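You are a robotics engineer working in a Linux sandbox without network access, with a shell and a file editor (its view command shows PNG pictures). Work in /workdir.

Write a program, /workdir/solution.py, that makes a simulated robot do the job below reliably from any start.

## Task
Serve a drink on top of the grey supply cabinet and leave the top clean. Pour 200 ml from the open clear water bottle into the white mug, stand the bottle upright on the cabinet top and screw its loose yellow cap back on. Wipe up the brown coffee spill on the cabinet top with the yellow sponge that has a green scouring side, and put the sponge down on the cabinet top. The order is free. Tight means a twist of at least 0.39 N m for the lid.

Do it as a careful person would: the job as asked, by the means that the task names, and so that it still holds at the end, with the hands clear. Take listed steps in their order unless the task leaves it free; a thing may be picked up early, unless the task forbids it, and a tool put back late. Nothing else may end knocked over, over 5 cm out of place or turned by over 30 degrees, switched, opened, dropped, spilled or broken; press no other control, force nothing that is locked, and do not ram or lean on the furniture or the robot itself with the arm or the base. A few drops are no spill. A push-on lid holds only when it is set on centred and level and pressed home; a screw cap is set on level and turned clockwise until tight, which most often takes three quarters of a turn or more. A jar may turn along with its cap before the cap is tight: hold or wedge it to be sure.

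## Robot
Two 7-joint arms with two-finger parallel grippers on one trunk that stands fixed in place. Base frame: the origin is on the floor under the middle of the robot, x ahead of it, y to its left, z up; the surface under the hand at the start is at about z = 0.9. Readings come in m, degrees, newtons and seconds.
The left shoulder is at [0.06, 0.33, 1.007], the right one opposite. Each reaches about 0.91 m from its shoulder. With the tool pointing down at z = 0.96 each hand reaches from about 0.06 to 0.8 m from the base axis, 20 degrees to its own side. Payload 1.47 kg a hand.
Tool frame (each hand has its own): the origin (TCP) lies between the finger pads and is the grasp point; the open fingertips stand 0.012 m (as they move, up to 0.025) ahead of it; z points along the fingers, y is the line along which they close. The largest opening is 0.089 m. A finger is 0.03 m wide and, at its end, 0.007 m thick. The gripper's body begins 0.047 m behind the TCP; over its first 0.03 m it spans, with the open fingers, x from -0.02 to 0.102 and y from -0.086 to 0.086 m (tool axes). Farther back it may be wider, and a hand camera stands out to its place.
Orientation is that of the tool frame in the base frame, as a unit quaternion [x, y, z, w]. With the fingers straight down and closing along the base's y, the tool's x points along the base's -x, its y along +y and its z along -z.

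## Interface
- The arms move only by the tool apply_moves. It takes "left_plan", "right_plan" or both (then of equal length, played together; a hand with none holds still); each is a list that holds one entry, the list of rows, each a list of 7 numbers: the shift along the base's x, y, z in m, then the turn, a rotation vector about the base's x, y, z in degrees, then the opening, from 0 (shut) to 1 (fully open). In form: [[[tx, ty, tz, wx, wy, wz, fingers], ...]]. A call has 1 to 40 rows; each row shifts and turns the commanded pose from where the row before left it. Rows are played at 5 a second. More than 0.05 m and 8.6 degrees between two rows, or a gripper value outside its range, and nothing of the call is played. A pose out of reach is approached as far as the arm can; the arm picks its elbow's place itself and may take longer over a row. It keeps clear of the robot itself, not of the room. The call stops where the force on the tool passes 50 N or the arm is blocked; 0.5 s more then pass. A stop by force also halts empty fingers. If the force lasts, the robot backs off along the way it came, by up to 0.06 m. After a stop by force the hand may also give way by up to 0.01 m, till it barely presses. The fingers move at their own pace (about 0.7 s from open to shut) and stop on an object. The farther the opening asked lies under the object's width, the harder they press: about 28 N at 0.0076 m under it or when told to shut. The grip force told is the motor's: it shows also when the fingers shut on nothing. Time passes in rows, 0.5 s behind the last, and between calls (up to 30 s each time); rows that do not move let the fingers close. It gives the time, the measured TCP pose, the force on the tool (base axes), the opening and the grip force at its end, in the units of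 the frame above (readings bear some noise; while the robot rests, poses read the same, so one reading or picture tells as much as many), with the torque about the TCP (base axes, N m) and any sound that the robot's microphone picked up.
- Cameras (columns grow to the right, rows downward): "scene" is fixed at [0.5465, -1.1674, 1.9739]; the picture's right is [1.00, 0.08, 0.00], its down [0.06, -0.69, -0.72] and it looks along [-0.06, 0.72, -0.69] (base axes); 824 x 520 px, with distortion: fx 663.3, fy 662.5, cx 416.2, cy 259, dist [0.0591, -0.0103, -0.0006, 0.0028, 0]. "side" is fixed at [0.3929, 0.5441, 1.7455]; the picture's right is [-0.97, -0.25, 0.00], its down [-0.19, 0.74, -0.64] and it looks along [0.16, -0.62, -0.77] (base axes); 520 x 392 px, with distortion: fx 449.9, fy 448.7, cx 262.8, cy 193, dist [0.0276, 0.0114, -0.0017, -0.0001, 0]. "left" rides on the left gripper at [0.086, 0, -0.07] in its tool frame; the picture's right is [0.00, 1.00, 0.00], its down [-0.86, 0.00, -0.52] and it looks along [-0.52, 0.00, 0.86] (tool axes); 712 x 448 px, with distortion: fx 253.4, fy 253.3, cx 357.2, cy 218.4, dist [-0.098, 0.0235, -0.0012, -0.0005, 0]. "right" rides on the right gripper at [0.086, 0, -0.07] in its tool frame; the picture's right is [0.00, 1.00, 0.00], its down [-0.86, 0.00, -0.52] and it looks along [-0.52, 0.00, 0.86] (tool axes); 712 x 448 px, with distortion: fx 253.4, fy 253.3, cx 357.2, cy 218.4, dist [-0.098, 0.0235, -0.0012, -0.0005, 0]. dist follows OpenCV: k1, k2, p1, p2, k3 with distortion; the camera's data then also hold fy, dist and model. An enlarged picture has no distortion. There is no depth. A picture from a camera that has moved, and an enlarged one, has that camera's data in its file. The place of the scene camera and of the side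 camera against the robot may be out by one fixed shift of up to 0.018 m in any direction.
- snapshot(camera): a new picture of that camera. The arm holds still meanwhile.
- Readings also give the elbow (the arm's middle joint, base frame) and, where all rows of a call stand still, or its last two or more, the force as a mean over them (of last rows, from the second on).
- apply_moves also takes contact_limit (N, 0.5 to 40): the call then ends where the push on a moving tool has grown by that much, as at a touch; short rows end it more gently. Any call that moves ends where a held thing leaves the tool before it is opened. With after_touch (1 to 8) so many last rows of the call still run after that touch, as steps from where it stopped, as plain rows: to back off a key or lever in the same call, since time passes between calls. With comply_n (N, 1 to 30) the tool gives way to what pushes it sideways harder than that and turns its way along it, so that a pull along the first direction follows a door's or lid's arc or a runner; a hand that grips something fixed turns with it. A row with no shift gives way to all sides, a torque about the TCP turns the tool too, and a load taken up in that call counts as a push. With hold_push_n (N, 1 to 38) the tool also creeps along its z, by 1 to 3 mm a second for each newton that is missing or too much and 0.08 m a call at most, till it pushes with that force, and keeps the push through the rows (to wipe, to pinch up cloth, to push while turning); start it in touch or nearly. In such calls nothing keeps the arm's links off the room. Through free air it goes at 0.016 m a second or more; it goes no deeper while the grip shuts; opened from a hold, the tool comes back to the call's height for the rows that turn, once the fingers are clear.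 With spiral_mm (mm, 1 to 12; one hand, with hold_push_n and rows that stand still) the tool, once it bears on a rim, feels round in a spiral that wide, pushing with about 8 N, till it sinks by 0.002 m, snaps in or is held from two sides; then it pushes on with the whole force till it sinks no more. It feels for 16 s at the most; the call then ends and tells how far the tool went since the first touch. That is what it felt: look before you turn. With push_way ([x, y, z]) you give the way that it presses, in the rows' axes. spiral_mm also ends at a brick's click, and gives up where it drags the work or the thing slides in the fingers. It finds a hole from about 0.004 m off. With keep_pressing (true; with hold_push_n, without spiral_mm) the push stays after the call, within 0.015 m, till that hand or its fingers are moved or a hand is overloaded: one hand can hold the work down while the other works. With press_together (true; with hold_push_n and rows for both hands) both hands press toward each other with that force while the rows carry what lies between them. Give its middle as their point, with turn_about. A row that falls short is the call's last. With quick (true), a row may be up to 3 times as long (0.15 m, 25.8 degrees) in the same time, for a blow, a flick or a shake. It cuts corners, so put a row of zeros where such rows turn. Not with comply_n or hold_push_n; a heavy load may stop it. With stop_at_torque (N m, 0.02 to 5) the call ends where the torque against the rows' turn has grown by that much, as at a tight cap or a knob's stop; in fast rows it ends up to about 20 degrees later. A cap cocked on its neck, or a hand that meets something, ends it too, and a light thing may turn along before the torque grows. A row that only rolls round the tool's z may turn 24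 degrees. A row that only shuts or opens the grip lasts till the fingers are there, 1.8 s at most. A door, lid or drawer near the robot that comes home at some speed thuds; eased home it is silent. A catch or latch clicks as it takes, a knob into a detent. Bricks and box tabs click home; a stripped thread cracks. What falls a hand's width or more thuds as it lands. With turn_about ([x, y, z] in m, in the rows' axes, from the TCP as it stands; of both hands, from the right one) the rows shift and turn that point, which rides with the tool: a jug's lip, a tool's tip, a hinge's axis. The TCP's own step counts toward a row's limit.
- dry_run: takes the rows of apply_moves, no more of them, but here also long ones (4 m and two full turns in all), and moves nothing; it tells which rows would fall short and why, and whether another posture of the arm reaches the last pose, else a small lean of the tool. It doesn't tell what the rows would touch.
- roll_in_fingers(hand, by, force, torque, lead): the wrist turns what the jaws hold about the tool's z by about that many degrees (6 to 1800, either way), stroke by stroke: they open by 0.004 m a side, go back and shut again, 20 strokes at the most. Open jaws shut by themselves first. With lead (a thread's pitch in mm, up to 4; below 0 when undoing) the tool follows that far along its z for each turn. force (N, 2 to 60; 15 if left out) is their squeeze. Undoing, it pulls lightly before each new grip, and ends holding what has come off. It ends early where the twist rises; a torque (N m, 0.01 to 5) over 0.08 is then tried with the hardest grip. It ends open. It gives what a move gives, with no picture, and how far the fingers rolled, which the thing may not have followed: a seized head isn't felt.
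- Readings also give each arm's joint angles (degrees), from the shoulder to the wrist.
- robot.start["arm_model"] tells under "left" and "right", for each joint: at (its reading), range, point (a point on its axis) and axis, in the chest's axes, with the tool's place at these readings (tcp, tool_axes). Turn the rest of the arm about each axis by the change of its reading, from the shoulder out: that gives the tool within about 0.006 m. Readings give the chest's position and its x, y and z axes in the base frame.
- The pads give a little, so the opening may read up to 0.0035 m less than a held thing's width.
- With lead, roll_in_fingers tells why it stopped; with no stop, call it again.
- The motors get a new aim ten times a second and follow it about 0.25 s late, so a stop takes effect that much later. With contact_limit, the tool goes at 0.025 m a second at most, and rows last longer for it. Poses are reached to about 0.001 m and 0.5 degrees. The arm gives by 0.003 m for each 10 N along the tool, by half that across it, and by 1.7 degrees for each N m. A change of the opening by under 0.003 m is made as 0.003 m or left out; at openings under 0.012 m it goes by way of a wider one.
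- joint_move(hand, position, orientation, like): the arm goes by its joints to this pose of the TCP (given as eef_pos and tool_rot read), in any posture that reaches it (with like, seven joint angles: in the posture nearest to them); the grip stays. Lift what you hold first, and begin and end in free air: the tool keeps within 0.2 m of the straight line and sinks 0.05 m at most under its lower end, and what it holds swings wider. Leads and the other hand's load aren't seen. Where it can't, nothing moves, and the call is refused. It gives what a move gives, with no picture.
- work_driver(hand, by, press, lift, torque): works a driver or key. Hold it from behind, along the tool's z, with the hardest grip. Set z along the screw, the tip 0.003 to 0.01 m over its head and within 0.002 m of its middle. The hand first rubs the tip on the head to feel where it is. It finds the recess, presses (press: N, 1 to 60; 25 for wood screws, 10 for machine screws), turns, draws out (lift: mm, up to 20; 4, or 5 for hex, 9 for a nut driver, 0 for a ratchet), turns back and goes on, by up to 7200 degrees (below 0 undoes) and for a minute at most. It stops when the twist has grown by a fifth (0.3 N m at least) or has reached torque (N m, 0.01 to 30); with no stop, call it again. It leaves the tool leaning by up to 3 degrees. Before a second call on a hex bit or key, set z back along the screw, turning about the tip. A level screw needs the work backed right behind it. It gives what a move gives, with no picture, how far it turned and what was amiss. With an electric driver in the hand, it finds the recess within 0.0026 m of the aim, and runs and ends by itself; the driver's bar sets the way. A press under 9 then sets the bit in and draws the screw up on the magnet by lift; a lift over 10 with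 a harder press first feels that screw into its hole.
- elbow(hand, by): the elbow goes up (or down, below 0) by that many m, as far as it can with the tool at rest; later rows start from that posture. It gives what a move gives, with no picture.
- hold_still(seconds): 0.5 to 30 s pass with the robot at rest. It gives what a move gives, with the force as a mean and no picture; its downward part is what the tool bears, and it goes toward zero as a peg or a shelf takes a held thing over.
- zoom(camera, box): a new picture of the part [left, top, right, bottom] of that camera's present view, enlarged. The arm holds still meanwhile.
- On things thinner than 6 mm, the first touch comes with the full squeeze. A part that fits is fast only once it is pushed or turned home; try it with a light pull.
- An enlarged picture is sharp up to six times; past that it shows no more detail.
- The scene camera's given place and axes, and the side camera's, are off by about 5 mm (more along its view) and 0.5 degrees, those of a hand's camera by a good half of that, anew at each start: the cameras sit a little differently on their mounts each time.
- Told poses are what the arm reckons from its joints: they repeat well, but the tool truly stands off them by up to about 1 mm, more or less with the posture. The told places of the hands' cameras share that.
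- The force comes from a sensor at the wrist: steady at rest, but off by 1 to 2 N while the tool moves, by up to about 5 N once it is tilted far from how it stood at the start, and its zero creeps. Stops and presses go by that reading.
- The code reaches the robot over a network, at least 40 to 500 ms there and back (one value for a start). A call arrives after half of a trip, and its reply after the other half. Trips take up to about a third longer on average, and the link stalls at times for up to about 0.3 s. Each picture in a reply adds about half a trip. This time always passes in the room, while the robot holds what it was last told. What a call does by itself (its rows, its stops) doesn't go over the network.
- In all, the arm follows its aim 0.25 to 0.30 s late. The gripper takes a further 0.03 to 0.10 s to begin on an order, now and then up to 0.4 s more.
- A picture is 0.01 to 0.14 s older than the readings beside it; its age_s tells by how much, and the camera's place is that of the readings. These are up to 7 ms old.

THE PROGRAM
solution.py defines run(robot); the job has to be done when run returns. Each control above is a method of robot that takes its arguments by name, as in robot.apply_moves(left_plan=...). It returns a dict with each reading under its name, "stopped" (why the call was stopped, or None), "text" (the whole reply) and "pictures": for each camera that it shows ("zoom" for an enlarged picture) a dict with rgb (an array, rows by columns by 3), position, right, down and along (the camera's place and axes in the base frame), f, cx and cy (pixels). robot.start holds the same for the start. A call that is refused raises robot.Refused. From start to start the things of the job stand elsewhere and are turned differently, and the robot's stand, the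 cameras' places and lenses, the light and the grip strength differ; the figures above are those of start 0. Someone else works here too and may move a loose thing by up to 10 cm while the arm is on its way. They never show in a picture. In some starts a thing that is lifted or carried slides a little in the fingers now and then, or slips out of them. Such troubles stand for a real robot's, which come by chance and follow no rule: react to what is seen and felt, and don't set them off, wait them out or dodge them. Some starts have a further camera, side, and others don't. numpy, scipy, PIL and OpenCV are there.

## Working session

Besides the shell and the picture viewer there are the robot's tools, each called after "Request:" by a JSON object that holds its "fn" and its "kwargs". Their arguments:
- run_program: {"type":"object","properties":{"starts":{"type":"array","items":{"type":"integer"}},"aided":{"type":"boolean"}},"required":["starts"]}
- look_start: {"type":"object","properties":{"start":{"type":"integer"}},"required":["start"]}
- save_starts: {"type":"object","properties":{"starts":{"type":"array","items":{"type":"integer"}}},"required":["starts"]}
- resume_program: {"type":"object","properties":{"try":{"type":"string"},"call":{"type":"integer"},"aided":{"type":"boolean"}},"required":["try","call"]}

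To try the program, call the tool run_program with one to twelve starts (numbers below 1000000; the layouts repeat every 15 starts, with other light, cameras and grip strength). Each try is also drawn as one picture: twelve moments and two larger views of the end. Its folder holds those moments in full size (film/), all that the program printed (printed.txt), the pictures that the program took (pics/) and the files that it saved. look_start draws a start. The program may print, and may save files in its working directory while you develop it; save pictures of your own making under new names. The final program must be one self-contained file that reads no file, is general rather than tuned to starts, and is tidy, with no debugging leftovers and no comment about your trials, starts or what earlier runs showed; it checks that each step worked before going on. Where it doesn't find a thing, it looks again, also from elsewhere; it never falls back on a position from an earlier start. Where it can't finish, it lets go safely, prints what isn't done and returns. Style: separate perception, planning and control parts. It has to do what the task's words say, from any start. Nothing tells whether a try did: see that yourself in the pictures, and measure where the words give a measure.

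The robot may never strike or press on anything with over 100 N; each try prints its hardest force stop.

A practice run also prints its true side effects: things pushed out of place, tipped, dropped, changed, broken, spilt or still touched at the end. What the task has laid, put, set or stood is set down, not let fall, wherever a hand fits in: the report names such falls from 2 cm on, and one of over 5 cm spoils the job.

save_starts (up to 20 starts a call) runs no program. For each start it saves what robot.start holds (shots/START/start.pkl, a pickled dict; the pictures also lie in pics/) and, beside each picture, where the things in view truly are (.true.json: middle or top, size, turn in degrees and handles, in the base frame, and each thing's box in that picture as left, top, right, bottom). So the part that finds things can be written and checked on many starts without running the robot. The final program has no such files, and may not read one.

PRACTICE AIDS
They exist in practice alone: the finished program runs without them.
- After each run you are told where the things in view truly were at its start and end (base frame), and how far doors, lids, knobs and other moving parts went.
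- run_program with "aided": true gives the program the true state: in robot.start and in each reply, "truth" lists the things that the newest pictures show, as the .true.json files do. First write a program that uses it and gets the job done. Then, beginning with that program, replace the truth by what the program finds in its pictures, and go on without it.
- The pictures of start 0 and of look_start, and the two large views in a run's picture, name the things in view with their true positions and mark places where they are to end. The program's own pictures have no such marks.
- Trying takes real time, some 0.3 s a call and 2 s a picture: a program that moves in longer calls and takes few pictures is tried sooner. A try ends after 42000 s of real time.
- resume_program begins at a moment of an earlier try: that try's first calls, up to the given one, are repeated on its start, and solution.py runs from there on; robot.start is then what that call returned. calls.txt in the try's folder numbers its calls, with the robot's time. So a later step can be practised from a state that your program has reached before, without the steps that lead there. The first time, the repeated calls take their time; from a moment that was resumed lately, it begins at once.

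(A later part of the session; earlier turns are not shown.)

```bash
cd /workdir/dev; cat src/a_models.py
```

```text
"""Serve a drink: wipe up the coffee, pour 200 ml into the mug, stand the bottle down and screw its cap on.

The parts are models (robot and things), perception, planning, control and the job itself.
Lengths are in metres, angles in degrees and volumes in millilitres. A pose is a 4 x 4 matrix in the base
frame; most functions take whole arrays of poses.
"""
import functools
import itertools
import re
from dataclasses import dataclass, field, replace

import cv2
import numpy as np
from scipy import ndimage, optimize
from scipy.spatial import cKDTree
from scipy.spatial.transform import Rotation

# ======================================================================================================
# Models
# ======================================================================================================

X, Y, Z = np.eye(3)
HANDS = ("left", "right")
OTHER = {"left": "right", "right": "left"}

TOP = 0.9
CABINET_SIZE = np.array([0.44, 0.74])
WALL_GAP = 0.012
SERVING, SERVING_SLACK = 200.0, 8.0
SWELL = 7.5  # under the stream, the water stands higher on the mug's wall by this much
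CAP_TORQUE = 0.39

OPEN = 0.0887
CAMERA_PLACE = np.array([0.086, 0.0, -0.07])
CAMERA_TILT = 31.1

MUG_HEIGHT, MUG_OUTER, MUG_INNER = 0.095, 0.041, 0.037
MUG_PROFILE = ([0.007, MUG_HEIGHT], [0.034, MUG_INNER])
MUG_HANDLE = np.array([[0.050, 0, 0.079], [0.058, 0, 0.079], [0.066, 0, 0.074], [0.071, 0, 0.063]])
BOTTLE_HEIGHT, BOTTLE_RADIUS, BOTTLE_MOUTH, BOTTLE_GRAMS = 0.213, 0.032, 0.0125, 20.0
BOTTLE_PROFILE = ([0.0, 0.133, 0.187, 0.213], [0.032, 0.032, 0.0135, 0.0135])
BOTTLE_SQUEEZE, SQUEEZE_PER_METRE = 17.5, 2200.0  # a much harder squeeze leaves a dent in the thin wall
BOTTLE_BLIND_LEAN = 41.0  # leaning this far toward the hand's camera, the mouth hides the ring
BOTTLE_SQUASH = 0.92  # its width in the fingers, as a share of its own
CAP_HEIGHT, CAP_RADIUS, CAP_SEAT, CAP_PITCH_MM = 0.013, 0.016, 0.204, 2.7
SPONGE_SIZE = np.array([0.09, 0.06, 0.032])

# The yellow cylinders by which bottle and cap are measured: radius, lower and upper height.
BANDS = {"bottle": (0.0154, 0.197, 0.202), "cap": (0.0164, 0.0, CAP_HEIGHT)}

# Each thing as upright rounded boxes: middle along its own x, half length, half width, rounding, foot, top.
SOLIDS = {
    "mug": [(0, 0, 0, MUG_OUTER, 0, MUG_HEIGHT), (0.055, 0.015, 0, 0.007, 0.015, 0.086)],
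    "bottle": [(0, 0, 0, 0.032, 0, 0.15), (0, 0, 0, 0.026, 0.15, 0.175), (0, 0, 0, 0.018, 0.175, 0.217)],
    "cap": [(0, 0, 0, CAP_RADIUS, 0, CAP_HEIGHT)],
    "sponge": [(0, 0.041, 0.026, 0.004, 0, 0.032)],
    "sprayer": [(0, 0.028, 0.003, 0.028, 0, 0.17), (0, 0, 0, 0.03, 0.17, 0.2), (0.007, 0.038, 0, 0.017, 0.195, 0.275)],
}

# The things that are carried, as spheres (x, y, z, radius) in their own frame.
SPHERES = {
    "bottle": np.array(
        [(0, 0, z, 0.033) for z in np.linspace(0.033, 0.133, 7)]
        + [(0.022 * np.cos(a), 0.022 * np.sin(a), 0.01, 0.01) for a in np.radians(np.arange(0, 360, 45))]
        + [(0, 0, 0.148, 0.027), (0, 0, 0.162, 0.022), (0, 0, 0.176, 0.018), (0, 0, 0.194, 0.0165), (0, 0, 0.203, 0.014)]),
    "cap": np.array([(0.01 * np.cos(a), 0.01 * np.sin(a), 0.0065, 0.0065) for a in np.radians(np.arange(0, 360, 60))]),
    "sponge": np.array(list(itertools.product(np.linspace(-0.036, 0.036, 5), (-0.021, 0, 0.021), (0.01, 0.022), [0.01]))),
}


class Trouble(Exception):
    """A step did not work as it should."""


def vectors(x, y, z):
    return np.stack(np.broadcast_arrays(x, y, z), -1).astype(float)


def heading(angle):
    return vectors(np.cos(np.radians(angle)), np.sin(np.radians(angle)), 0)


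def bearing(vector):
    return np.degrees(np.arctan2(vector[..., 1], vector[..., 0]))


def length(vector):
    return np.sqrt(np.sum(np.square(vector), -1))


def combinations(*values):
    """Every combination of the values, as one flat array for each of them."""
    return [grid.ravel() for grid in np.meshgrid(*values, indexing="ij")]


def shift(vector):
    vector = np.asarray(vector, float)
    pose = np.tile(np.eye(4), vector.shape[:-1] + (1, 1))
    pose[..., :3, 3] = vector
    return pose


def turn(axis, angle):
    vector = np.radians(angle)[..., None] * np.asarray(axis, float)
    pose = shift(np.zeros(vector.shape))
    pose[..., :3, :3] = Rotation.from_rotvec(vector.reshape(-1, 3)).as_matrix().reshape(vector.shape + (3,))
    return pose


def origin(pose):
    return pose[..., :3, 3]


def inverse(pose):
    return np.linalg.inv(pose)


def raised(pose, height):
    return shift(vectors(0, 0, height)) @ pose


def transform(pose, points):
    return points @ np.swapaxes(pose[..., :3, :3], -1, -2) + pose[..., None, :3, 3]


def rotation_between(start, goal):
    """The rotation vector, in degrees about the base's axes, that takes one pose's axes to the other's."""
    change = goal[..., :3, :3] @ np.swapaxes(start[..., :3, :3], -1, -2)
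    return Rotation.from_matrix(change.reshape(-1, 3, 3)).as_rotvec(degrees=True).reshape(change.shape[:-1])


def between(start, goal, shares):
    """Poses at these shares of the straight way from start to goal."""
    shares = np.asarray(shares, float)[:, None]
    poses = turn(rotation_between(start, goal)[..., None, :] * shares, 1.0) @ start[..., None, :, :]
    poses[..., :3, 3] = origin(start)[..., None, :] + (origin(goal) - origin(start))[..., None, :] * shares
    return poses


def chain(poses, steps):
    """The way through a list of poses, with so many steps for each leg."""
    poses = np.broadcast_arrays(*poses)
    shares = np.arange(1, steps + 1) / steps
    legs = [between(start, goal, shares) for start, goal in zip(poses, poses[1:])]
    return np.concatenate([poses[0][..., None, :, :]] + legs, -3)


def standing(x, y, yaw=0.0):
    """The pose of a thing that stands on the cabinet top; a thing's origin is the middle of its foot."""
    return shift(vectors(x, y, TOP)) @ turn(Z, yaw)


def slid(grip, pivot, slide, aside=0.0):
    """A grip after the thing has slid along its own axis, pivoted on the pads and moved along their line."""
    return shift(vectors(0, aside, 0)) @ turn(Y, pivot) @ grip @ shift(vectors(0, 0, slide))


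def hand_pose(position, azimuth, pitch=90.0):
    """At pitch 0 the fingers point to the azimuth, camera on top; at 90 they point down, camera to the azimuth."""
    level = np.array([[0, 0, 1, 0], [0, -1, 0, 0], [1, 0, 0, 0], [0, 0, 0, 1]], float)
    return shift(position) @ turn(Z, azimuth) @ turn(Y, pitch) @ level


def circle(radius, count=48):
    return radius * heading(np.arange(count) * 360 / count)


def placed(pose, spheres):
    centres = transform(pose, spheres[:, :3])
    return np.concatenate([centres, np.broadcast_to(spheres[:, 3:], centres.shape[:-1] + (1,))], -1)


def fingertips(width):
    """How far the fingertips stand ahead of the TCP; they swing forward as the jaws close."""
    return np.sqrt(0.0547 ** 2 - (0.035 - (OPEN - width) / 2) ** 2) - 0.03


def hand_spheres(width):
    """The gripper with its camera and the wrist's last link, as spheres in the tool frame."""
    half, tip = width / 2, fingertips(width)
    root, link = complex(0.035, -0.091), complex(half - 0.009, tip + 0.03)
    pivot, knuckle = root + link, root + link * complex(0.051, 0.018) / complex(0.0355, 0.042)
    heel = complex(half + 0.0115, tip - 0.047)
    linkage = np.r_[np.linspace(heel, pivot, 3), np.linspace(pivot, knuckle, 3)[1:], np.linspace(knuckle, root, 4)[1:3]]
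    side = [(x, half + 0.007, tip - 0.0075 - back, 0.0075) for x in (-0.008, 0.008) for back in np.linspace(0, 0.04, 5)]
    side += [(0, point.real, point.imag, 0.008) for point in linkage]
    side += [(0, point.real, point.imag, 0.012) for point in (heel - 0.3 * link, heel - 0.6 * link)]
    side += [(x, y, -0.065, 0.018) for x in (-0.007, 0.007) for y in (0.011, 0.033)]
    side += [(0, 0.023, -0.092, 0.029), (0, 0.016, -0.12, 0.033), (0, 0.01, -0.148, 0.038)]
    middle = [(-0.043, 0, -0.096, 0.018), (-0.043, 0, -0.114, 0.018), (0, 0, -0.178, 0.056)]
    middle += [(0, 0, z, 0.043) for z in (-0.22, -0.25, -0.28)]
    middle += [(0.05, 0, -0.118, 0.011), (0.07, 0, -0.104, 0.011), (0.092, 0, -0.085, 0.019)]
    return np.array(side + [(x, -y, z, r) for x, y, z, r in side] + middle)


class Arm:
    """The kinematics of one arm. Joint angles are in radians here."""

    def __init__(self, model, chest):
        self.zero = np.radians(model["at"])
        self.low, self.high = np.radians(np.array(model["range"]) + [7, -7]).T.copy()
        self.low[[3, 5]] = np.radians([28, 14])  # keep the elbow and the wrist from going straight
        self.points, axes = np.array(model["point"]) + chest, np.array(model["axis"])
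        self.axes = axes / length(axes)[:, None]
        self.crosses = np.array([np.cross(np.eye(3), axis) for axis in self.axes])
        self.tool = shift(np.array(model["tcp"]) + chest)
        self.tool[:3, :3] = Rotation.from_matrix(np.array(model["tool_axes"]).T).as_matrix()
        self.shoulder = self.points[0]

    def forward(self, angles):
        """The tool poses, and a point on each joint's axis with that axis."""
        change = (angles - self.zero)[..., None, None]
        turns = np.eye(3) + np.sin(change) * self.crosses + (1 - np.cos(change)) * (self.crosses @ self.crosses)
        pose, points, axes = shift(np.zeros((len(angles), 3))), [], []
        for joint in range(7):
            points.append(pose[:, :3, :3] @ self.points[joint] + origin(pose))
            axes.append(pose[:, :3, :3] @ self.axes[joint])
            pose[:, :3, :3] = pose[:, :3, :3] @ turns[:, joint]
            pose[:, :3, 3] = points[-1] - pose[:, :3, :3] @ self.points[joint]
        return pose @ self.tool, np.stack(points, 1), np.stack(axes, 1)

    def solve(self, goals, angles, rounds=8):
        """Joint angles near the given ones for these tool poses, and whether they get there."""
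        low, high = np.minimum(self.low, angles), np.maximum(self.high, angles)
        angles, todo = np.array(angles), np.arange(len(goals))
        for _ in range(rounds):
            pose, points, axes = self.forward(angles[todo])
            error = np.c_[origin(goals[todo]) - origin(pose), 0.3 * np.radians(rotation_between(pose, goals[todo]))]
            short = length(error) > 0.001
            todo = todo[short]
            if not len(todo):
                break
            rates = np.concatenate([np.cross(axes, origin(pose)[:, None] - points), 0.3 * axes], 2)[short]
            step = rates @ np.linalg.solve(np.swapaxes(rates, 1, 2) @ rates + 1e-4 * np.eye(6), error[short, :, None])
            step = step[..., 0] * np.minimum(1, 0.4 / (np.abs(step).max(1) + 1e-9))
            angles[todo] = np.clip(angles[todo] + step, low[todo], high[todo])
        return angles, ~np.isin(np.arange(len(goals)), todo)

    def follow(self, ways, angles):
        """Joint angles along each way of tool poses, and whether the arm keeps to it."""
        angles = np.array(np.broadcast_to(angles, (len(ways), 7)))
        postures, alive = [], np.ones(len(ways), bool)
        for step in range(ways.shape[1]):
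            if alive.any():
                angles[alive], alive[alive.copy()] = self.solve(ways[alive, step], angles[alive])
            postures.append(angles.copy())
        return np.stack(postures, 1), alive

    def reach(self, start, angles, goals):
        """The postures in which the arm, coming from this pose and posture, is likely to arrive at the goals."""
        angles = np.tile(angles, (len(goals), 1))
        for poses in np.swapaxes(between(start, goals, np.linspace(0.1, 1, 10)), 0, 1):
            angles, there = self.solve(poses, angles, 4)
        wound = ~there & (np.abs(angles[:, 6]) > 0.95 * self.high[6])
        angles[wound, 6] *= -0.7
        return self.solve(goals, angles, 15)[0]

    def spheres(self, angles):
        """Wrist, forearm and elbow as spheres in the base frame."""
        _, points, axes = self.forward(angles)
        elbow, wrist = points[:, 3], points[:, 5]
        inward = axes[:, 4] * np.sign(np.sum(axes[:, 4] * (elbow - wrist), 1))[:, None]
        bulge, waist = wrist + 0.075 * axes[:, 5], wrist + 0.17 * inward
        centres = [wrist - 0.015 * axes[:, 5], wrist + 0.03 * axes[:, 5], bulge]
        centres += list(np.linspace(bulge, waist, 4)[1:]) + list(np.linspace(waist, elbow, 4)[1:])
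        centres += list(np.linspace(elbow, points[:, 1], 4)[1:3])
        radii = np.r_[[0.048] * 8, [0.06] * 3]
        return np.concatenate([np.stack(centres, 1), np.tile(radii[:, None], (len(angles), 1, 1))], 2)


class Water:
    """The water in bottle and mug. It runs over the bottle's lip as over a weir: with the square of its head."""

    TILTS, HEADS = np.arange(0.0, 112.0), np.arange(0.0, 0.0201, 0.0005)
    WEIR = 1.8e5

    def __init__(self):
        x, z = combinations(np.arange(-0.0315, 0.032, 0.0005), np.arange(0.002, BOTTLE_HEIGHT, 0.0005))
        inner = np.interp(z, *BOTTLE_PROFILE) - 0.001
        cells = 2 * np.sqrt(np.maximum(inner ** 2 - x ** 2, 0)) * 0.0005 ** 2 * 1e6
        over_lip = ((z - BOTTLE_HEIGHT) * np.cos(a) - (x - BOTTLE_MOUTH) * np.sin(a) for a in np.radians(self.TILTS))
        self.volumes = np.array([np.histogram(heights, np.r_[-1, self.HEADS], weights=cells)[0].cumsum() for heights in over_lip])
        self.kept = self.served = 0.0

    def flow(self, tilt):
        """The millilitres a second that leave the bottle at this tilt."""
        volumes = [np.interp(tilt, self.TILTS, column) for column in self.volumes.T]
        return self.WEIR * np.interp(self.kept, volumes, self.HEADS) ** 2

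    def tilt_for(self, flow, later=0.0):
        """The tilt that gives this flow once so many more millilitres have left the bottle."""
        volumes = np.array([np.interp(np.sqrt(flow / self.WEIR), self.HEADS, row) for row in self.volumes])
        return float(np.interp(later - self.kept, -volumes, self.TILTS))

    def run(self, tilts, seconds):
        for tilt in tilts:
            poured = self.flow(tilt) * seconds / len(tilts)
            self.kept, self.served = self.kept - poured, self.served + poured

    def correct(self, level):
        """Takes in a reading of the mug: water that came faster than reckoned tells of a fuller bottle."""
        self.kept += 0.3 * (level - self.served)
        self.served = level


@dataclass
class Scene:
    """What is known of the cabinet top: its corners, the poses of the things on it and its covered patches."""
    low: np.ndarray
    high: np.ndarray
    things: dict = field(default_factory=dict)
    cloth: np.ndarray = field(default_factory=lambda: np.zeros((0, 3)))
    spill: np.ndarray = field(default_factory=lambda: np.zeros((0, 3)))

    def distance(self, points, skip=()):
        """How far these points are from the things on the top."""
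        least = np.full(points.shape[:-1], np.inf)
        for name in self.things.keys() - set(skip):
            x, y, z = np.moveaxis((points - origin(self.things[name])) @ self.things[name][:3, :3], -1, 0)
            for middle, half_x, half_y, rounding, foot, top in SOLIDS[name]:
                level = np.hypot(np.maximum(np.abs(x - middle) - half_x, 0), np.maximum(np.abs(y) - half_y, 0)) - rounding
                upright = np.maximum(foot - z, z - top)
                outside = np.hypot(np.maximum(level, 0), np.maximum(upright, 0))
                least = np.minimum(least, outside + np.minimum(np.maximum(level, upright), 0))
        return least

    def room_distance(self, points):
        """How far these points are from the wall behind the cabinet and from what stands to its right."""
        x, y = points[..., 0], points[..., 1]
        beside = np.hypot(np.maximum(self.low[0] - x, 0), np.maximum(y - self.low[1] + 0.02, 0))
        return np.minimum(self.high[0] + WALL_GAP - x, beside)

    def hides(self, eye, points, skip=()):
        sights = points[..., None, :] + (eye - points)[..., None, :] * np.linspace(0, 0.8, 25)[:, None]
        return self.distance(sights, skip).min(-1) < 0.006


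@dataclass
class Hand:
    """An arm as it stands, and what it carries; the grip is the pose of that thing in the tool frame."""
    arm: Arm
    pose: np.ndarray = None
    angles: np.ndarray = None
    width: float = OPEN
    squeeze: float = 0.0
    load: str = None
    grip: np.ndarray = None

    def tool_spheres(self):
        spheres = hand_spheres(self.width)
        return np.r_[spheres, placed(self.grip, SPHERES[self.load])] if self.load else spheres

    def spheres(self):
        return np.r_[placed(self.pose, self.tool_spheres()), self.arm.spheres(self.angles[None])[0]]
```

```bash
cd /workdir/dev; sed -n 1,330p src/b_perception.py
```

```text
# ======================================================================================================
# Perception
# ======================================================================================================

def ramp(values, zero, one):
    return np.clip((values - zero) / (one - zero), 0, 1)


def mean_seen(values, axis=0):
    """The mean of the values that are not NaN, and NaN where there is none."""
    values = np.asarray(values)
    count = np.isfinite(values).sum(axis)
    return np.where(count > 0, np.nansum(values, axis) / np.maximum(count, 1), np.nan)


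def climb(score, start, steps):
    """The values near the start at which the score is highest. Each row of steps is a way in which to search."""
    options = {"initial_simplex": np.r_[np.zeros((1, len(start))), np.eye(len(start))], "xatol": 0.05, "fatol": np.inf}
    best = optimize.minimize(lambda units: -score(start + units @ steps), 0 * start, method="Nelder-Mead", options=options)
    return start + best.x @ steps


def white_balance(rgb):
    """The gains that make a picture's commonest tint, that of the grey surfaces, neutral."""
    pixels = cv2.blur(rgb.astype(np.float32), (5, 5))[::4, ::4].reshape(-1, 3)
    pixels = pixels[(pixels.min(1) > 0.5 * np.median(pixels)) & (pixels.max(1) < 245)]
    tints, tint = np.log(pixels / pixels[:, 1:2]), np.zeros(3)
    for window in (0.25, 0.15, 0.08, 0.05):
        near = length(tints - tint) < window
        if near.any():
            tint = np.median(tints[near], 0)
    return np.exp(-tint).astype(np.float32)


class View:
    """A picture with its camera's geometry, its colour layers and the spheres that stand in its way."""

    DEPTH_MAP = (128, 80)

    def __init__(self, picture, gains, blockers):
        self.place = np.array(picture["position"], float)
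        self.axes = np.array([picture[name] for name in ("right", "down", "along")], float)
        self.focal = np.array([picture["f"], picture.get("fy", picture["f"])], float)
        self.centre = np.array([picture["cx"], picture["cy"]], float)
        self.lens = np.array(picture.get("dist", np.zeros(5)), float)
        self.size = np.array(picture["rgb"].shape[1::-1])
        self.span = 1.25 * np.maximum(self.centre, self.size - self.centre) / self.focal
        self.free = self.free_depths(blockers)
        self.layers = self.colour_layers(picture["rgb"].astype(np.float32) * gains)

    @staticmethod
    def colour_layers(rgb):
        light = np.log(rgb.sum(2) + 9)
        red, green, blue = np.moveaxis(cv2.GaussianBlur(rgb, (0, 0), 0.6), 2, 0)
        total = red + green + blue + 9
        warm, amber = (red - green) / total, (green - blue) / total
        hue = warm / np.maximum(amber, 0.02)
        return {
            "light": light, "warm": warm, "tan": warm + amber,
            "yellow": ramp(amber, 0.06, 0.15) * ramp(hue, 0.85, 0.65) * ramp(hue, -0.15, 0.05),
            "brown": ramp(warm + amber, 0.1, 0.2) * ramp(hue, 0.55, 0.75),
            "green": ramp(warm, -0.04, -0.11) * ramp(amber, 0.04, 0.09),
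            "teal": ramp(warm, -0.07, -0.15) * ramp(np.abs(amber), 0.07, 0.04),
            "blue": ramp(amber, -0.03, -0.065) * ramp(warm, -0.015, -0.04),
        }

    def free_depths(self, blockers):
        """A coarse map of how far each line of sight runs before it meets a blocker."""
        spans = [np.linspace(-span, span, count) for span, count in zip(self.span, self.DEPTH_MAP)]
        rays = vectors(*np.meshgrid(*spans), 1)
        centres = (blockers[:, :3] - self.place) @ self.axes.T
        ahead = (centres[:, 2] > 0) & (length(centres) > blockers[:, 3] + 0.01)
        centres, radii = centres[ahead], blockers[ahead, 3] + 0.003
        along = (rays / length(rays)[..., None]) @ centres.T
        hit = (along > 0) & (length(centres) ** 2 - along ** 2 < radii ** 2)
        return np.where(hit, along, np.inf).min(-1, initial=np.inf)

    def slopes(self, points):
        local = (points - self.place) @ self.axes.T
        return np.clip(local[..., :2] / np.maximum(local[..., 2:], 1e-6), -self.span, self.span), length(local)

    def distort(self, slopes):
        k1, k2, p1, p2, k3 = self.lens
        u, v = slopes[..., 0], slopes[..., 1]
        r2 = u * u + v * v
        gain = 1 + r2 * (k1 + r2 * (k2 + r2 * k3)) + 2 * (p1 * v + p2 * u)
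        return np.stack([u * gain + p2 * r2, v * gain + p1 * r2], -1) * self.focal + self.centre

    def project(self, points):
        return self.distort(self.slopes(points)[0])

    def rays(self, pixels):
        """The lines of sight of these pixels, in the base's axes."""
        slopes = (pixels - self.centre) / self.focal
        for _ in range(12):
            slopes = slopes + (pixels - self.distort(slopes)) / self.focal
        return vectors(*slopes.T, 1) @ self.axes

    def yellow_blobs(self):
        """For each whole yellow blob: the lines of sight of its outline, its solidity and the colours around it."""
        mask = ndimage.binary_closing(self.layers["yellow"] > 0.3, iterations=2, border_value=0)
        labels, _ = ndimage.label(mask, np.ones((3, 3)))
        blobs = []
        for index, window in enumerate(ndimage.find_objects(labels), 1):
            extent = max(part.stop - part.start for part in window)
            if extent < 8 or any(part.start <= 2 or part.stop >= size - 2 for part, size in zip(window, mask.shape)):
                continue
            reach = 3 + min(extent // 6, 12)
            window = tuple(slice(max(part.start - reach, 0), part.stop + reach) for part in window)
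            blob = ndimage.binary_fill_holes(labels[window] == index)
            around = ndimage.binary_dilation(blob, iterations=reach) & ~ndimage.binary_dilation(blob)
            outline = np.argwhere(blob & ~ndimage.binary_erosion(blob))[:, ::-1] + [window[1].start, window[0].start]
            corners = (outline[:, None] + circle(0.3, 4)[:, :2]).reshape(-1, 2)
            solidity = blob.sum() / cv2.contourArea(cv2.convexHull(np.float32(corners)))
            neighbours = {name: layer[window][around].mean() for name, layer in self.layers.items()}
            blobs.append((self.rays(corners), solidity, neighbours))
        return blobs

    def shade(self, layer, points):
        """A layer's values where these points of the room fall in the picture, whatever stands before them."""
        return ndimage.map_coordinates(self.layers[layer], np.moveaxis(self.project(points), -1, 0)[::-1], order=1)

    def sample(self, layer, points):
        """A layer's values at these points of the room, NaN where the picture does not show them."""
        slopes, distance = self.slopes(points)
        pixels = self.distort(slopes)
        cells = np.rint((slopes / self.span + 1) / 2 * (np.array(self.DEPTH_MAP) - 1)).astype(int)
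        seen = np.all((pixels >= 0) & (pixels <= self.size - 1), -1) & (distance < self.free[cells[..., 1], cells[..., 0]])
        values = np.full(seen.shape, np.nan, np.float32)
        values[seen] = ndimage.map_coordinates(self.layers[layer], pixels[seen].T[::-1], order=1)
        return values


class Grid:
    """A level grid onto which pictures are projected, so that things at its height show in their true size."""

    def __init__(self, low, high, step=0.002):
        self.step = step
        self.x, self.y = np.meshgrid(np.arange(low[0], high[0], step), np.arange(low[1], high[1], step), indexing="ij")

    def contains(self, point):
        return self.x[0, 0] < point[0] < self.x[-1, 0] and self.y[0, 0] < point[1] < self.y[0, -1]

    def points(self, height=0.0):
        return vectors(self.x, self.y, TOP + height)

    def maps(self, views, layer, height):
        points = self.points(height)
        return [view.sample(layer, points) for view in views]

    def ring_mean(self, values, inner, outer):
        """The mean over a ring around each cell, NaN where much of the ring is not seen."""
        reach = int(outer / self.step) + 1
        radius = self.step * np.hypot(*np.mgrid[-reach:reach + 1, -reach:reach + 1])
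        kernel = ((radius >= inner) & (radius <= outer)).astype(np.float32)
        total, seen = (cv2.filter2D(image, -1, kernel / kernel.sum(), borderType=cv2.BORDER_CONSTANT)
                       for image in (np.nan_to_num(values), np.isfinite(values).astype(np.float32)))
        return np.where(seen > 0.6, total / np.maximum(seen, 0.6), np.nan)

    def best_place(self, scores, least):
        """The place on which the views' scores agree, or None. Each view may be out by a few millimetres."""
        reach = 2 * int(0.004 / self.step) + 1
        known = [np.nan_to_num(score, nan=-1) for score in scores]
        widened = [np.where(np.isnan(score), np.nan, ndimage.maximum_filter(filled, reach))
                   for score, filled in zip(scores, known)]
        agreed = np.nansum(widened, 0) / (np.isfinite(widened).sum(0) + 0.1)
        row, column = np.unravel_index(np.argmax(agreed), agreed.shape)
        if agreed[row, column] < least:
            return None
        near = np.hypot(self.x - self.x[row, column], self.y - self.y[row, column]) < 0.009
        places, weights = [], []
        for score in (filled[near] for filled in known if filled[near].max() > least):
            weight = np.maximum(score - 0.8 * score.max(), 0)
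            places.append(np.average([self.x[near], self.y[near]], 1, weight))
            weights.append(score.max() ** 2)
        return np.average(places, 0, weights)

    def patches(self, mask, least_area):
        """The connected patches of a mask as points on the top, largest first."""
        labels, count = ndimage.label(mask)
        sizes = np.bincount(labels.ravel(), minlength=count + 1)[1:]
        points = self.points()
        return [points[labels == index + 1] for index in np.argsort(-sizes) if sizes[index] * self.step ** 2 >= least_area]


def evidence(views, layer, points):
    return mean_seen([view.sample(layer, points) for view in views])


def find_cabinet(views):
    """The near right and far left corners of the cabinet top, which is lighter than what lies below it."""
    grid = Grid((0.23, -0.8), (0.95, 0.5))
    maps = np.array(grid.maps(views, "light", 0.0))
    rows, columns = cells = np.rint(CABINET_SIZE / grid.step).astype(int)
    rises = []
    for axis in (0, 1):
        steps = np.clip(np.roll(maps, -2, axis + 1) - np.roll(maps, 2, axis + 1), -0.25, 0.25)
        steps = ndimage.gaussian_filter1d(np.nan_to_num(mean_seen(steps)), 1, axis)
        stretch = cells[1 - axis]
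        rises.append(ndimage.uniform_filter1d(steps, stretch, 1 - axis, origin=-(stretch // 2)))
    front, back = rises[0][:-rows, :-columns], rises[0][rows:, :-columns]
    right, left = rises[1][:-rows, :-columns], rises[1][:-rows, columns:]
    scores = front - left + 0.2 * (np.abs(back) + np.abs(right))
    corner = np.unravel_index(np.argmax(scores), scores.shape)
    low = np.array([grid.x[corner], grid.y[corner]])
    return low, low + CABINET_SIZE


def find_film(views, scene, wiped):
    """The points at the wiped ones where the top is still browner than around them; None if they are hidden."""
    grid = Grid(wiped.min(0) - 0.04, wiped.max(0) + 0.04)
    reach = cKDTree(wiped).query(grid.points())[0]
    residues = []
    for view, tan in zip(views, grid.maps(views, "tan", 0.0)):
        tan = grid.ring_mean(np.where(scene.hides(view.place, grid.points()), np.float32("nan"), tan), 0, 0.004)
        surroundings = tan[(reach > 0.01) & (reach < 0.04) & np.isfinite(tan)]
        if len(surroundings) > 100:
            residues.append(tan - np.median(surroundings))
    if not residues or np.isfinite(mean_seen(residues)[reach < 0.003]).mean() < 0.9:
        return None
    film = (mean_seen(residues) > 0.016) & (reach < 0.012)
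    return np.concatenate(grid.patches(ndimage.binary_opening(film), 6e-5) + [np.zeros((0, 3))])


def sight_bands(view, name):
    """The places on the top at which the cap or the bottle would show as one of the view's yellow blobs.

    The known height of the thing's band gives one distance and its known width another; they have to agree.
    """
    radius, foot, top = BANDS[name]
    backdrops = ("green", "teal") if name == "cap" else ("green", "teal", "brown")
    for rays, solidity, neighbours in view.yellow_blobs:
        middle = bearing(rays.mean(0))
        sideways = (bearing(rays) - middle + 180) % 360 - 180
        rises = np.minimum(rays[:, 2] / length(rays[:, :2]), -1e-3)
        distance = (TOP + foot - view.place[2]) / rises.min() + radius
        if name == "cap":
            far = (TOP + top - view.place[2]) / rises.max() - radius
            if solidity < 0.85 or abs(far - distance) > 0.006 + 0.015 * far:
                continue
            distance = (distance + far) / 2
        by_width = radius / np.sin(np.radians(np.ptp(sideways)) / 2)
        if 0.82 < by_width / distance < 1.25 and sum(neighbours[layer] for layer in backdrops) < 0.1:
            yield vectors(*view.place[:2], TOP) + distance * heading(middle + (sideways.min() + sideways.max()) / 2)


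def find_band(views, grid, name):
    """The cap, or the clear bottle by the yellow ring on its neck: the place that most views agree on."""
    places = np.array([place for view in views for place in sight_bands(view, name) if grid.contains(place)])
    if not len(places):
        return None
    agree = length(places[:, None] - places) < 0.015
    best = agree[np.argmax(agree.sum(1))]
    if agree[~best].sum(1).max(initial=0) >= best.sum():
        return None
    return standing(*np.median(places[best], 0)[:2])


def find_cap(views, grid):
    return find_band(views, grid, "cap")


def find_bottle(views, grid):
    return find_band(views, grid, "bottle")


def rim_scores(grid, light):
    """How much each cell looks like the middle of the mug's bright rim."""
    def moved(offset):
        return ndimage.shift(light, -np.rint(offset[:2] / grid.step), order=0, cval=np.nan)

    total, count = np.zeros(light.shape), np.zeros(light.shape)
    for way in circle(1.0, 32):
        inside, rim, outside = (moved(radius * way) for radius in (0.033, 0.039, 0.045))
        ridge = np.clip((rim - inside) / 0.15, -1, 1) + 0.5 * np.clip((rim - outside) / 0.15, -1, 1)
        total, count = total + np.nan_to_num(ridge), count + np.isfinite(ridge)
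    return np.where(count >= 22, total / 1.5 / np.maximum(count, 22), np.nan)


def find_mug(views, grid):
    """The mug by its rim; its x axis points to the handle."""
    place = grid.best_place([rim_scores(grid, light) for light in grid.maps(views, "light", MUG_HEIGHT)], 0.66)
    if place is None:
        return None
    poses = standing(*place, np.arange(0, 360, 4))
    bar, left, right = (np.array([view.sample("light", transform(poses, MUG_HANDLE + aside * Y)) for view in views])
                        for aside in (0, 0.012, -0.012))
    ridges = np.clip(np.minimum(bar - left, bar - right), -0.05, 0.25)
    scores = ndimage.gaussian_filter1d(np.nan_to_num(mean_seen(mean_seen(ridges), 1)), 1.5, mode="wrap")
    return poses[np.argmax(scores)]


def find_sponge(views, grid):
    """The sponge by its green side; its x axis runs along its length."""
    green = mean_seen(grid.maps(views, "green", SPONGE_SIZE[2] - 0.003))
    for patch in grid.patches(ndimage.binary_opening(green > 0.5, iterations=2), 0.003):
        middle, sides, angle = cv2.minAreaRect(patch[:, :2].astype(np.float32))
        if np.abs(np.sort(sides)[::-1] - SPONGE_SIZE[:2]).max() < 0.012:
            return standing(*middle, angle + 90 * (sides[1] > sides[0]))
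    return None


def find_sprayer(views, grid):
    """The spray bottle by its teal label and collar; its x axis points to the nozzle."""
    views = [view for view in views if view.place[2] > TOP + 0.3]
    if not views:
        return None
    label, collar = ([grid.ring_mean(teal, 0, radius) for teal in grid.maps(views, "teal", height)]
                     for radius, height in ((0.02, 0.04), (0.011, 0.217)))
    place = grid.best_place([np.sqrt(np.maximum(a, 0) * np.maximum(b, 0)) for a, b in zip(label, collar)], 0.3)
    if place is None:
        return None
    poses = standing(*place, np.arange(0, 360, 5))
    teal = np.array([[0.05, 0, 0.26], [0.04, 0, 0.22], [0.038, 0, 0.04], [-0.038, 0, 0.04]])
    scores = np.nan_to_num(evidence(views, "teal", transform(poses, teal)), nan=0.3).sum(1)
    return poses[np.argmax(ndimage.gaussian_filter1d(scores, 2, mode="wrap"))]


FINDERS = {"mug": find_mug, "bottle": find_bottle, "cap": find_cap, "sponge": find_sponge, "sprayer": find_sprayer}


def find_patch(views, grid, layer, least_area):
    """The points of the top that a flat thing of that colour covers."""
    mask = np.any([ndimage.binary_opening(values > 0.6, iterations=2) for values in grid.maps(views, layer, 0.0)], 0)
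    return np.concatenate(grid.patches(mask, least_area) + [np.zeros((0, 3))])


def fit_band(view, name, pose_of, axes, squash=1.0):
    """The values for which the pose of the cap or the bottle lays its yellow band on the one in view, or None.
```

```bash
cd /workdir/dev; sed -n '331,$p' src/b_perception.py
```

```text
    Every combination of the values on the axes is tried. The best is then fitted to the band's lower edge and
    flanks, which works also where something yellow shows behind a part of it.
    """
    radius, lower, upper = BANDS[name]
    eye = transform(inverse(pose_of(*np.zeros(len(axes)))), view.place[None])[0]
    tangent = np.degrees(np.arccos(min(radius / length(eye[:2]), 0.4)))
    shares = np.r_[[-1] * 10, np.linspace(-0.85, 0.85, 24), [1] * 10]
    ways, on_flank = heading(bearing(eye) + tangent * shares), np.abs(shares[:, None]) == 1
    edge = ways * [radius, squash * radius, 0] + (lower + 0.4 * on_flank * (upper - lower)) * Z
    outward = np.where(on_flank, ways, 0.7 * (ways - Z))

    def yellow(values, reaches, part=slice(None)):
        points = edge[part] + np.reshape(reaches, (-1, 1, 1)) * outward[part]
        return view.shade("yellow", transform(pose_of(*values)[..., None, :, :], points))

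    def overhang(units):
        """By how many millimetres the yellow reaches past each point of the outline."""
        line = yellow(start + units * steps, np.linspace(-0.001, 0.0015, 26))
        return 0.1 * (np.minimum.accumulate(line[10:]).sum(0) + np.maximum.accumulate(line[9::-1]).sum(0) - 10.5)

    def rates(units):
        return np.array([overhang(units + step) - overhang(units - step) for step in 0.25 * np.eye(len(axes))]).T / 0.5

    trials, steps = np.array(combinations(*axes)), np.array([axis[1] - axis[0] for axis in axes])
    contrast = yellow(trials, [-0.0006, 0.0012], slice(None, None, 2)).mean(2) @ [1, -1]
    if contrast.max() < 0.45:
        return None
    start = trials[:, np.argmax(contrast)]
    return start + steps * optimize.least_squares(overhang, 0 * start, rates, loss="cauchy", f_scale=0.4, max_nfev=20).x


def measure_from_above(view, name, guess, slack, squash):
    """The foot of the cap or the bottle on the level of the guess and within the slack of it, or None."""
    offset = fit_band(view, name, lambda x, y: shift(vectors(x, y, 0)) @ guess, [np.arange(-slack, slack, 0.0008)] * 2, squash)
    return None if offset is None else origin(guess) + [*offset, 0]


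def measure_from_side(view, guess, slack):
    """The foot of the bottle, in all three directions, from a camera about level with its ring; or None."""
    sight = origin(guess) + BANDS["bottle"][1] * Z - view.place
    ways = np.array([sight / length(sight), heading(bearing(sight) + 90), Z])
    axes = np.arange(-slack, slack, 0.004), np.arange(-slack, slack, 0.001), np.arange(-0.009, 0.009, 0.001)
    offset = fit_band(view, "bottle", lambda *values: shift(vectors(*values) @ ways) @ guess, axes)
    return None if offset is None else origin(guess) + offset @ ways


def reconcile(known, seen, eye):
    """Moves a known foot toward the one seen from the side, by as much as the camera's own error cannot explain."""
    along = heading(bearing(seen - eye))
    for way, error in ((along, 0.009), (np.cross(Z, along), 0.002)):
        offset = (seen - known) @ way
        known = known + way * (offset - np.clip(offset, -error, error))
    return known


def measure_held_cap(view, foot):
    """How far the held cap's lower edge stands from its expected middle toward the camera, or None."""
    way = transform(inverse(foot), view.place[None])[0] * (X + Y)
    reaches = np.arange(0.006, 0.03, 0.0001)
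    line = reaches[:, None, None] * way / length(way) + np.linspace(-0.002, 0.002, 9)[:, None] * np.cross(Z, way) / length(way)
    yellow = view.shade("yellow", transform(foot, line)).mean(1) > 0.5
    return float(reaches[np.argmin(yellow)]) if yellow[0] and not yellow.all() else None


def measure_held_bottle(view, tool, grip):
    """How far the bottle seems to have pivoted and slid from this grip, or None."""
    axes = np.arange(-20, 36, 1.5), np.arange(-0.045, 0.008, 0.001), np.arange(-0.003, 0.0031, 0.0015)
    values = fit_band(view, "bottle", lambda *values: tool @ slid(grip, *values), axes, BOTTLE_SQUASH)
    return None if values is None else values[:2]


def measure_cap_gap(view, bottle):
    """The gaps between the ring of the held bottle and the cap over it, at three places; None if no cap shows."""
    heights = np.arange(BANDS["bottle"][1] - 0.009, CAP_SEAT + CAP_HEIGHT, 0.0001)
    ways = heading(np.array([[145], [180], [215]]) + np.arange(-8, 9, 2))
    yellow = view.shade("yellow", transform(bottle, BANDS["bottle"][0] * ways + heights[:, None, None, None] * Z)).mean(2) > 0.6
    edges = [heights[1:][np.diff(ndimage.binary_opening(column, iterations=10))] for column in yellow.T]
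    return None if min(map(len, edges)) < 3 else np.array([edge[2] - edge[1] for edge in edges])


def measure_mug(view, guess):
    """The foot of the mug as this close view shows it, from the outline of its rounded rim, or None."""
    grid = Grid(origin(guess) - 0.065, origin(guess) + 0.065, 0.001)
    place = grid.best_place([rim_scores(grid, grid.maps([view], "light", MUG_HEIGHT)[0])], 0.6)
    if place is None:
        return None
    foot, bead = vectors(*place, TOP), (MUG_OUTER - MUG_INNER) / 2
    angles, sides = np.r_[-95:96:2.5, 100:261:2.5], np.r_[[1] * 77, [-1] * 65]
    ways = heading(bearing(foot - view.place) + angles)
    core = (MUG_OUTER - bead) * ways + (MUG_HEIGHT - bead) * Z
    normals = np.cross(np.cross(Z, ways), view.place - foot - core)
    normals *= (sides / length(normals))[:, None]

    def contrast(foot, blur):
        rim, beyond = (view.sample("light", foot + core + (bead + aside) * normals) for aside in (-blur, blur))
        return np.nansum(np.clip(rim - beyond, -0.1, 0.5))

    for blur in (0.0016, 0.0008, 0.0004):
        foot = climb(functools.partial(contrast, blur=blur), foot, blur * np.array([X, Y, (view.place - foot - MUG_HEIGHT * Z) / MUG_OUTER]))
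    return foot


def measure_serving(view, foot, least, most):
    """The millilitres in the mug, within bounds, from the line where the water's tint begins on its far wall; or None."""
    step = 0.00025
    heights = np.arange(MUG_PROFILE[0][0], MUG_HEIGHT - 0.003, step)
    radii = np.interp(heights, *MUG_PROFILE)
    wall = radii[:, None, None] * heading(bearing(foot - view.place) + np.arange(-55, 56))
    points = foot + wall + heights[:, None, None] * Z
    sights = view.place - points
    mouth = points + sights * ((foot[2] + MUG_HEIGHT - points[..., 2:]) / sights[..., 2:])
    inside = (length((mouth - foot)[..., :2]) < MUG_INNER - 0.0015) | (heights[:, None] > MUG_HEIGHT - 0.015)
    warm = np.where(inside, view.sample("warm", points), np.nan)
    bands = np.mean([np.roll(warm, offset, 0) for offset in range(-4, 5)], 0)
    steps = np.clip(bands[10:] - bands[:-10], -0.02, 0.04)[4:-4]
    volumes = np.cumsum(np.pi * radii ** 2 * step * 1e6)[8:-10]
    strength = np.where((np.isfinite(steps).sum(1) >= 25) & (volumes > max(least, 25)) & (volumes < most), mean_seen(steps, 1), 0)
    return float(volumes[np.argmax(strength)]) if strength.max() > 0.007 else None
```

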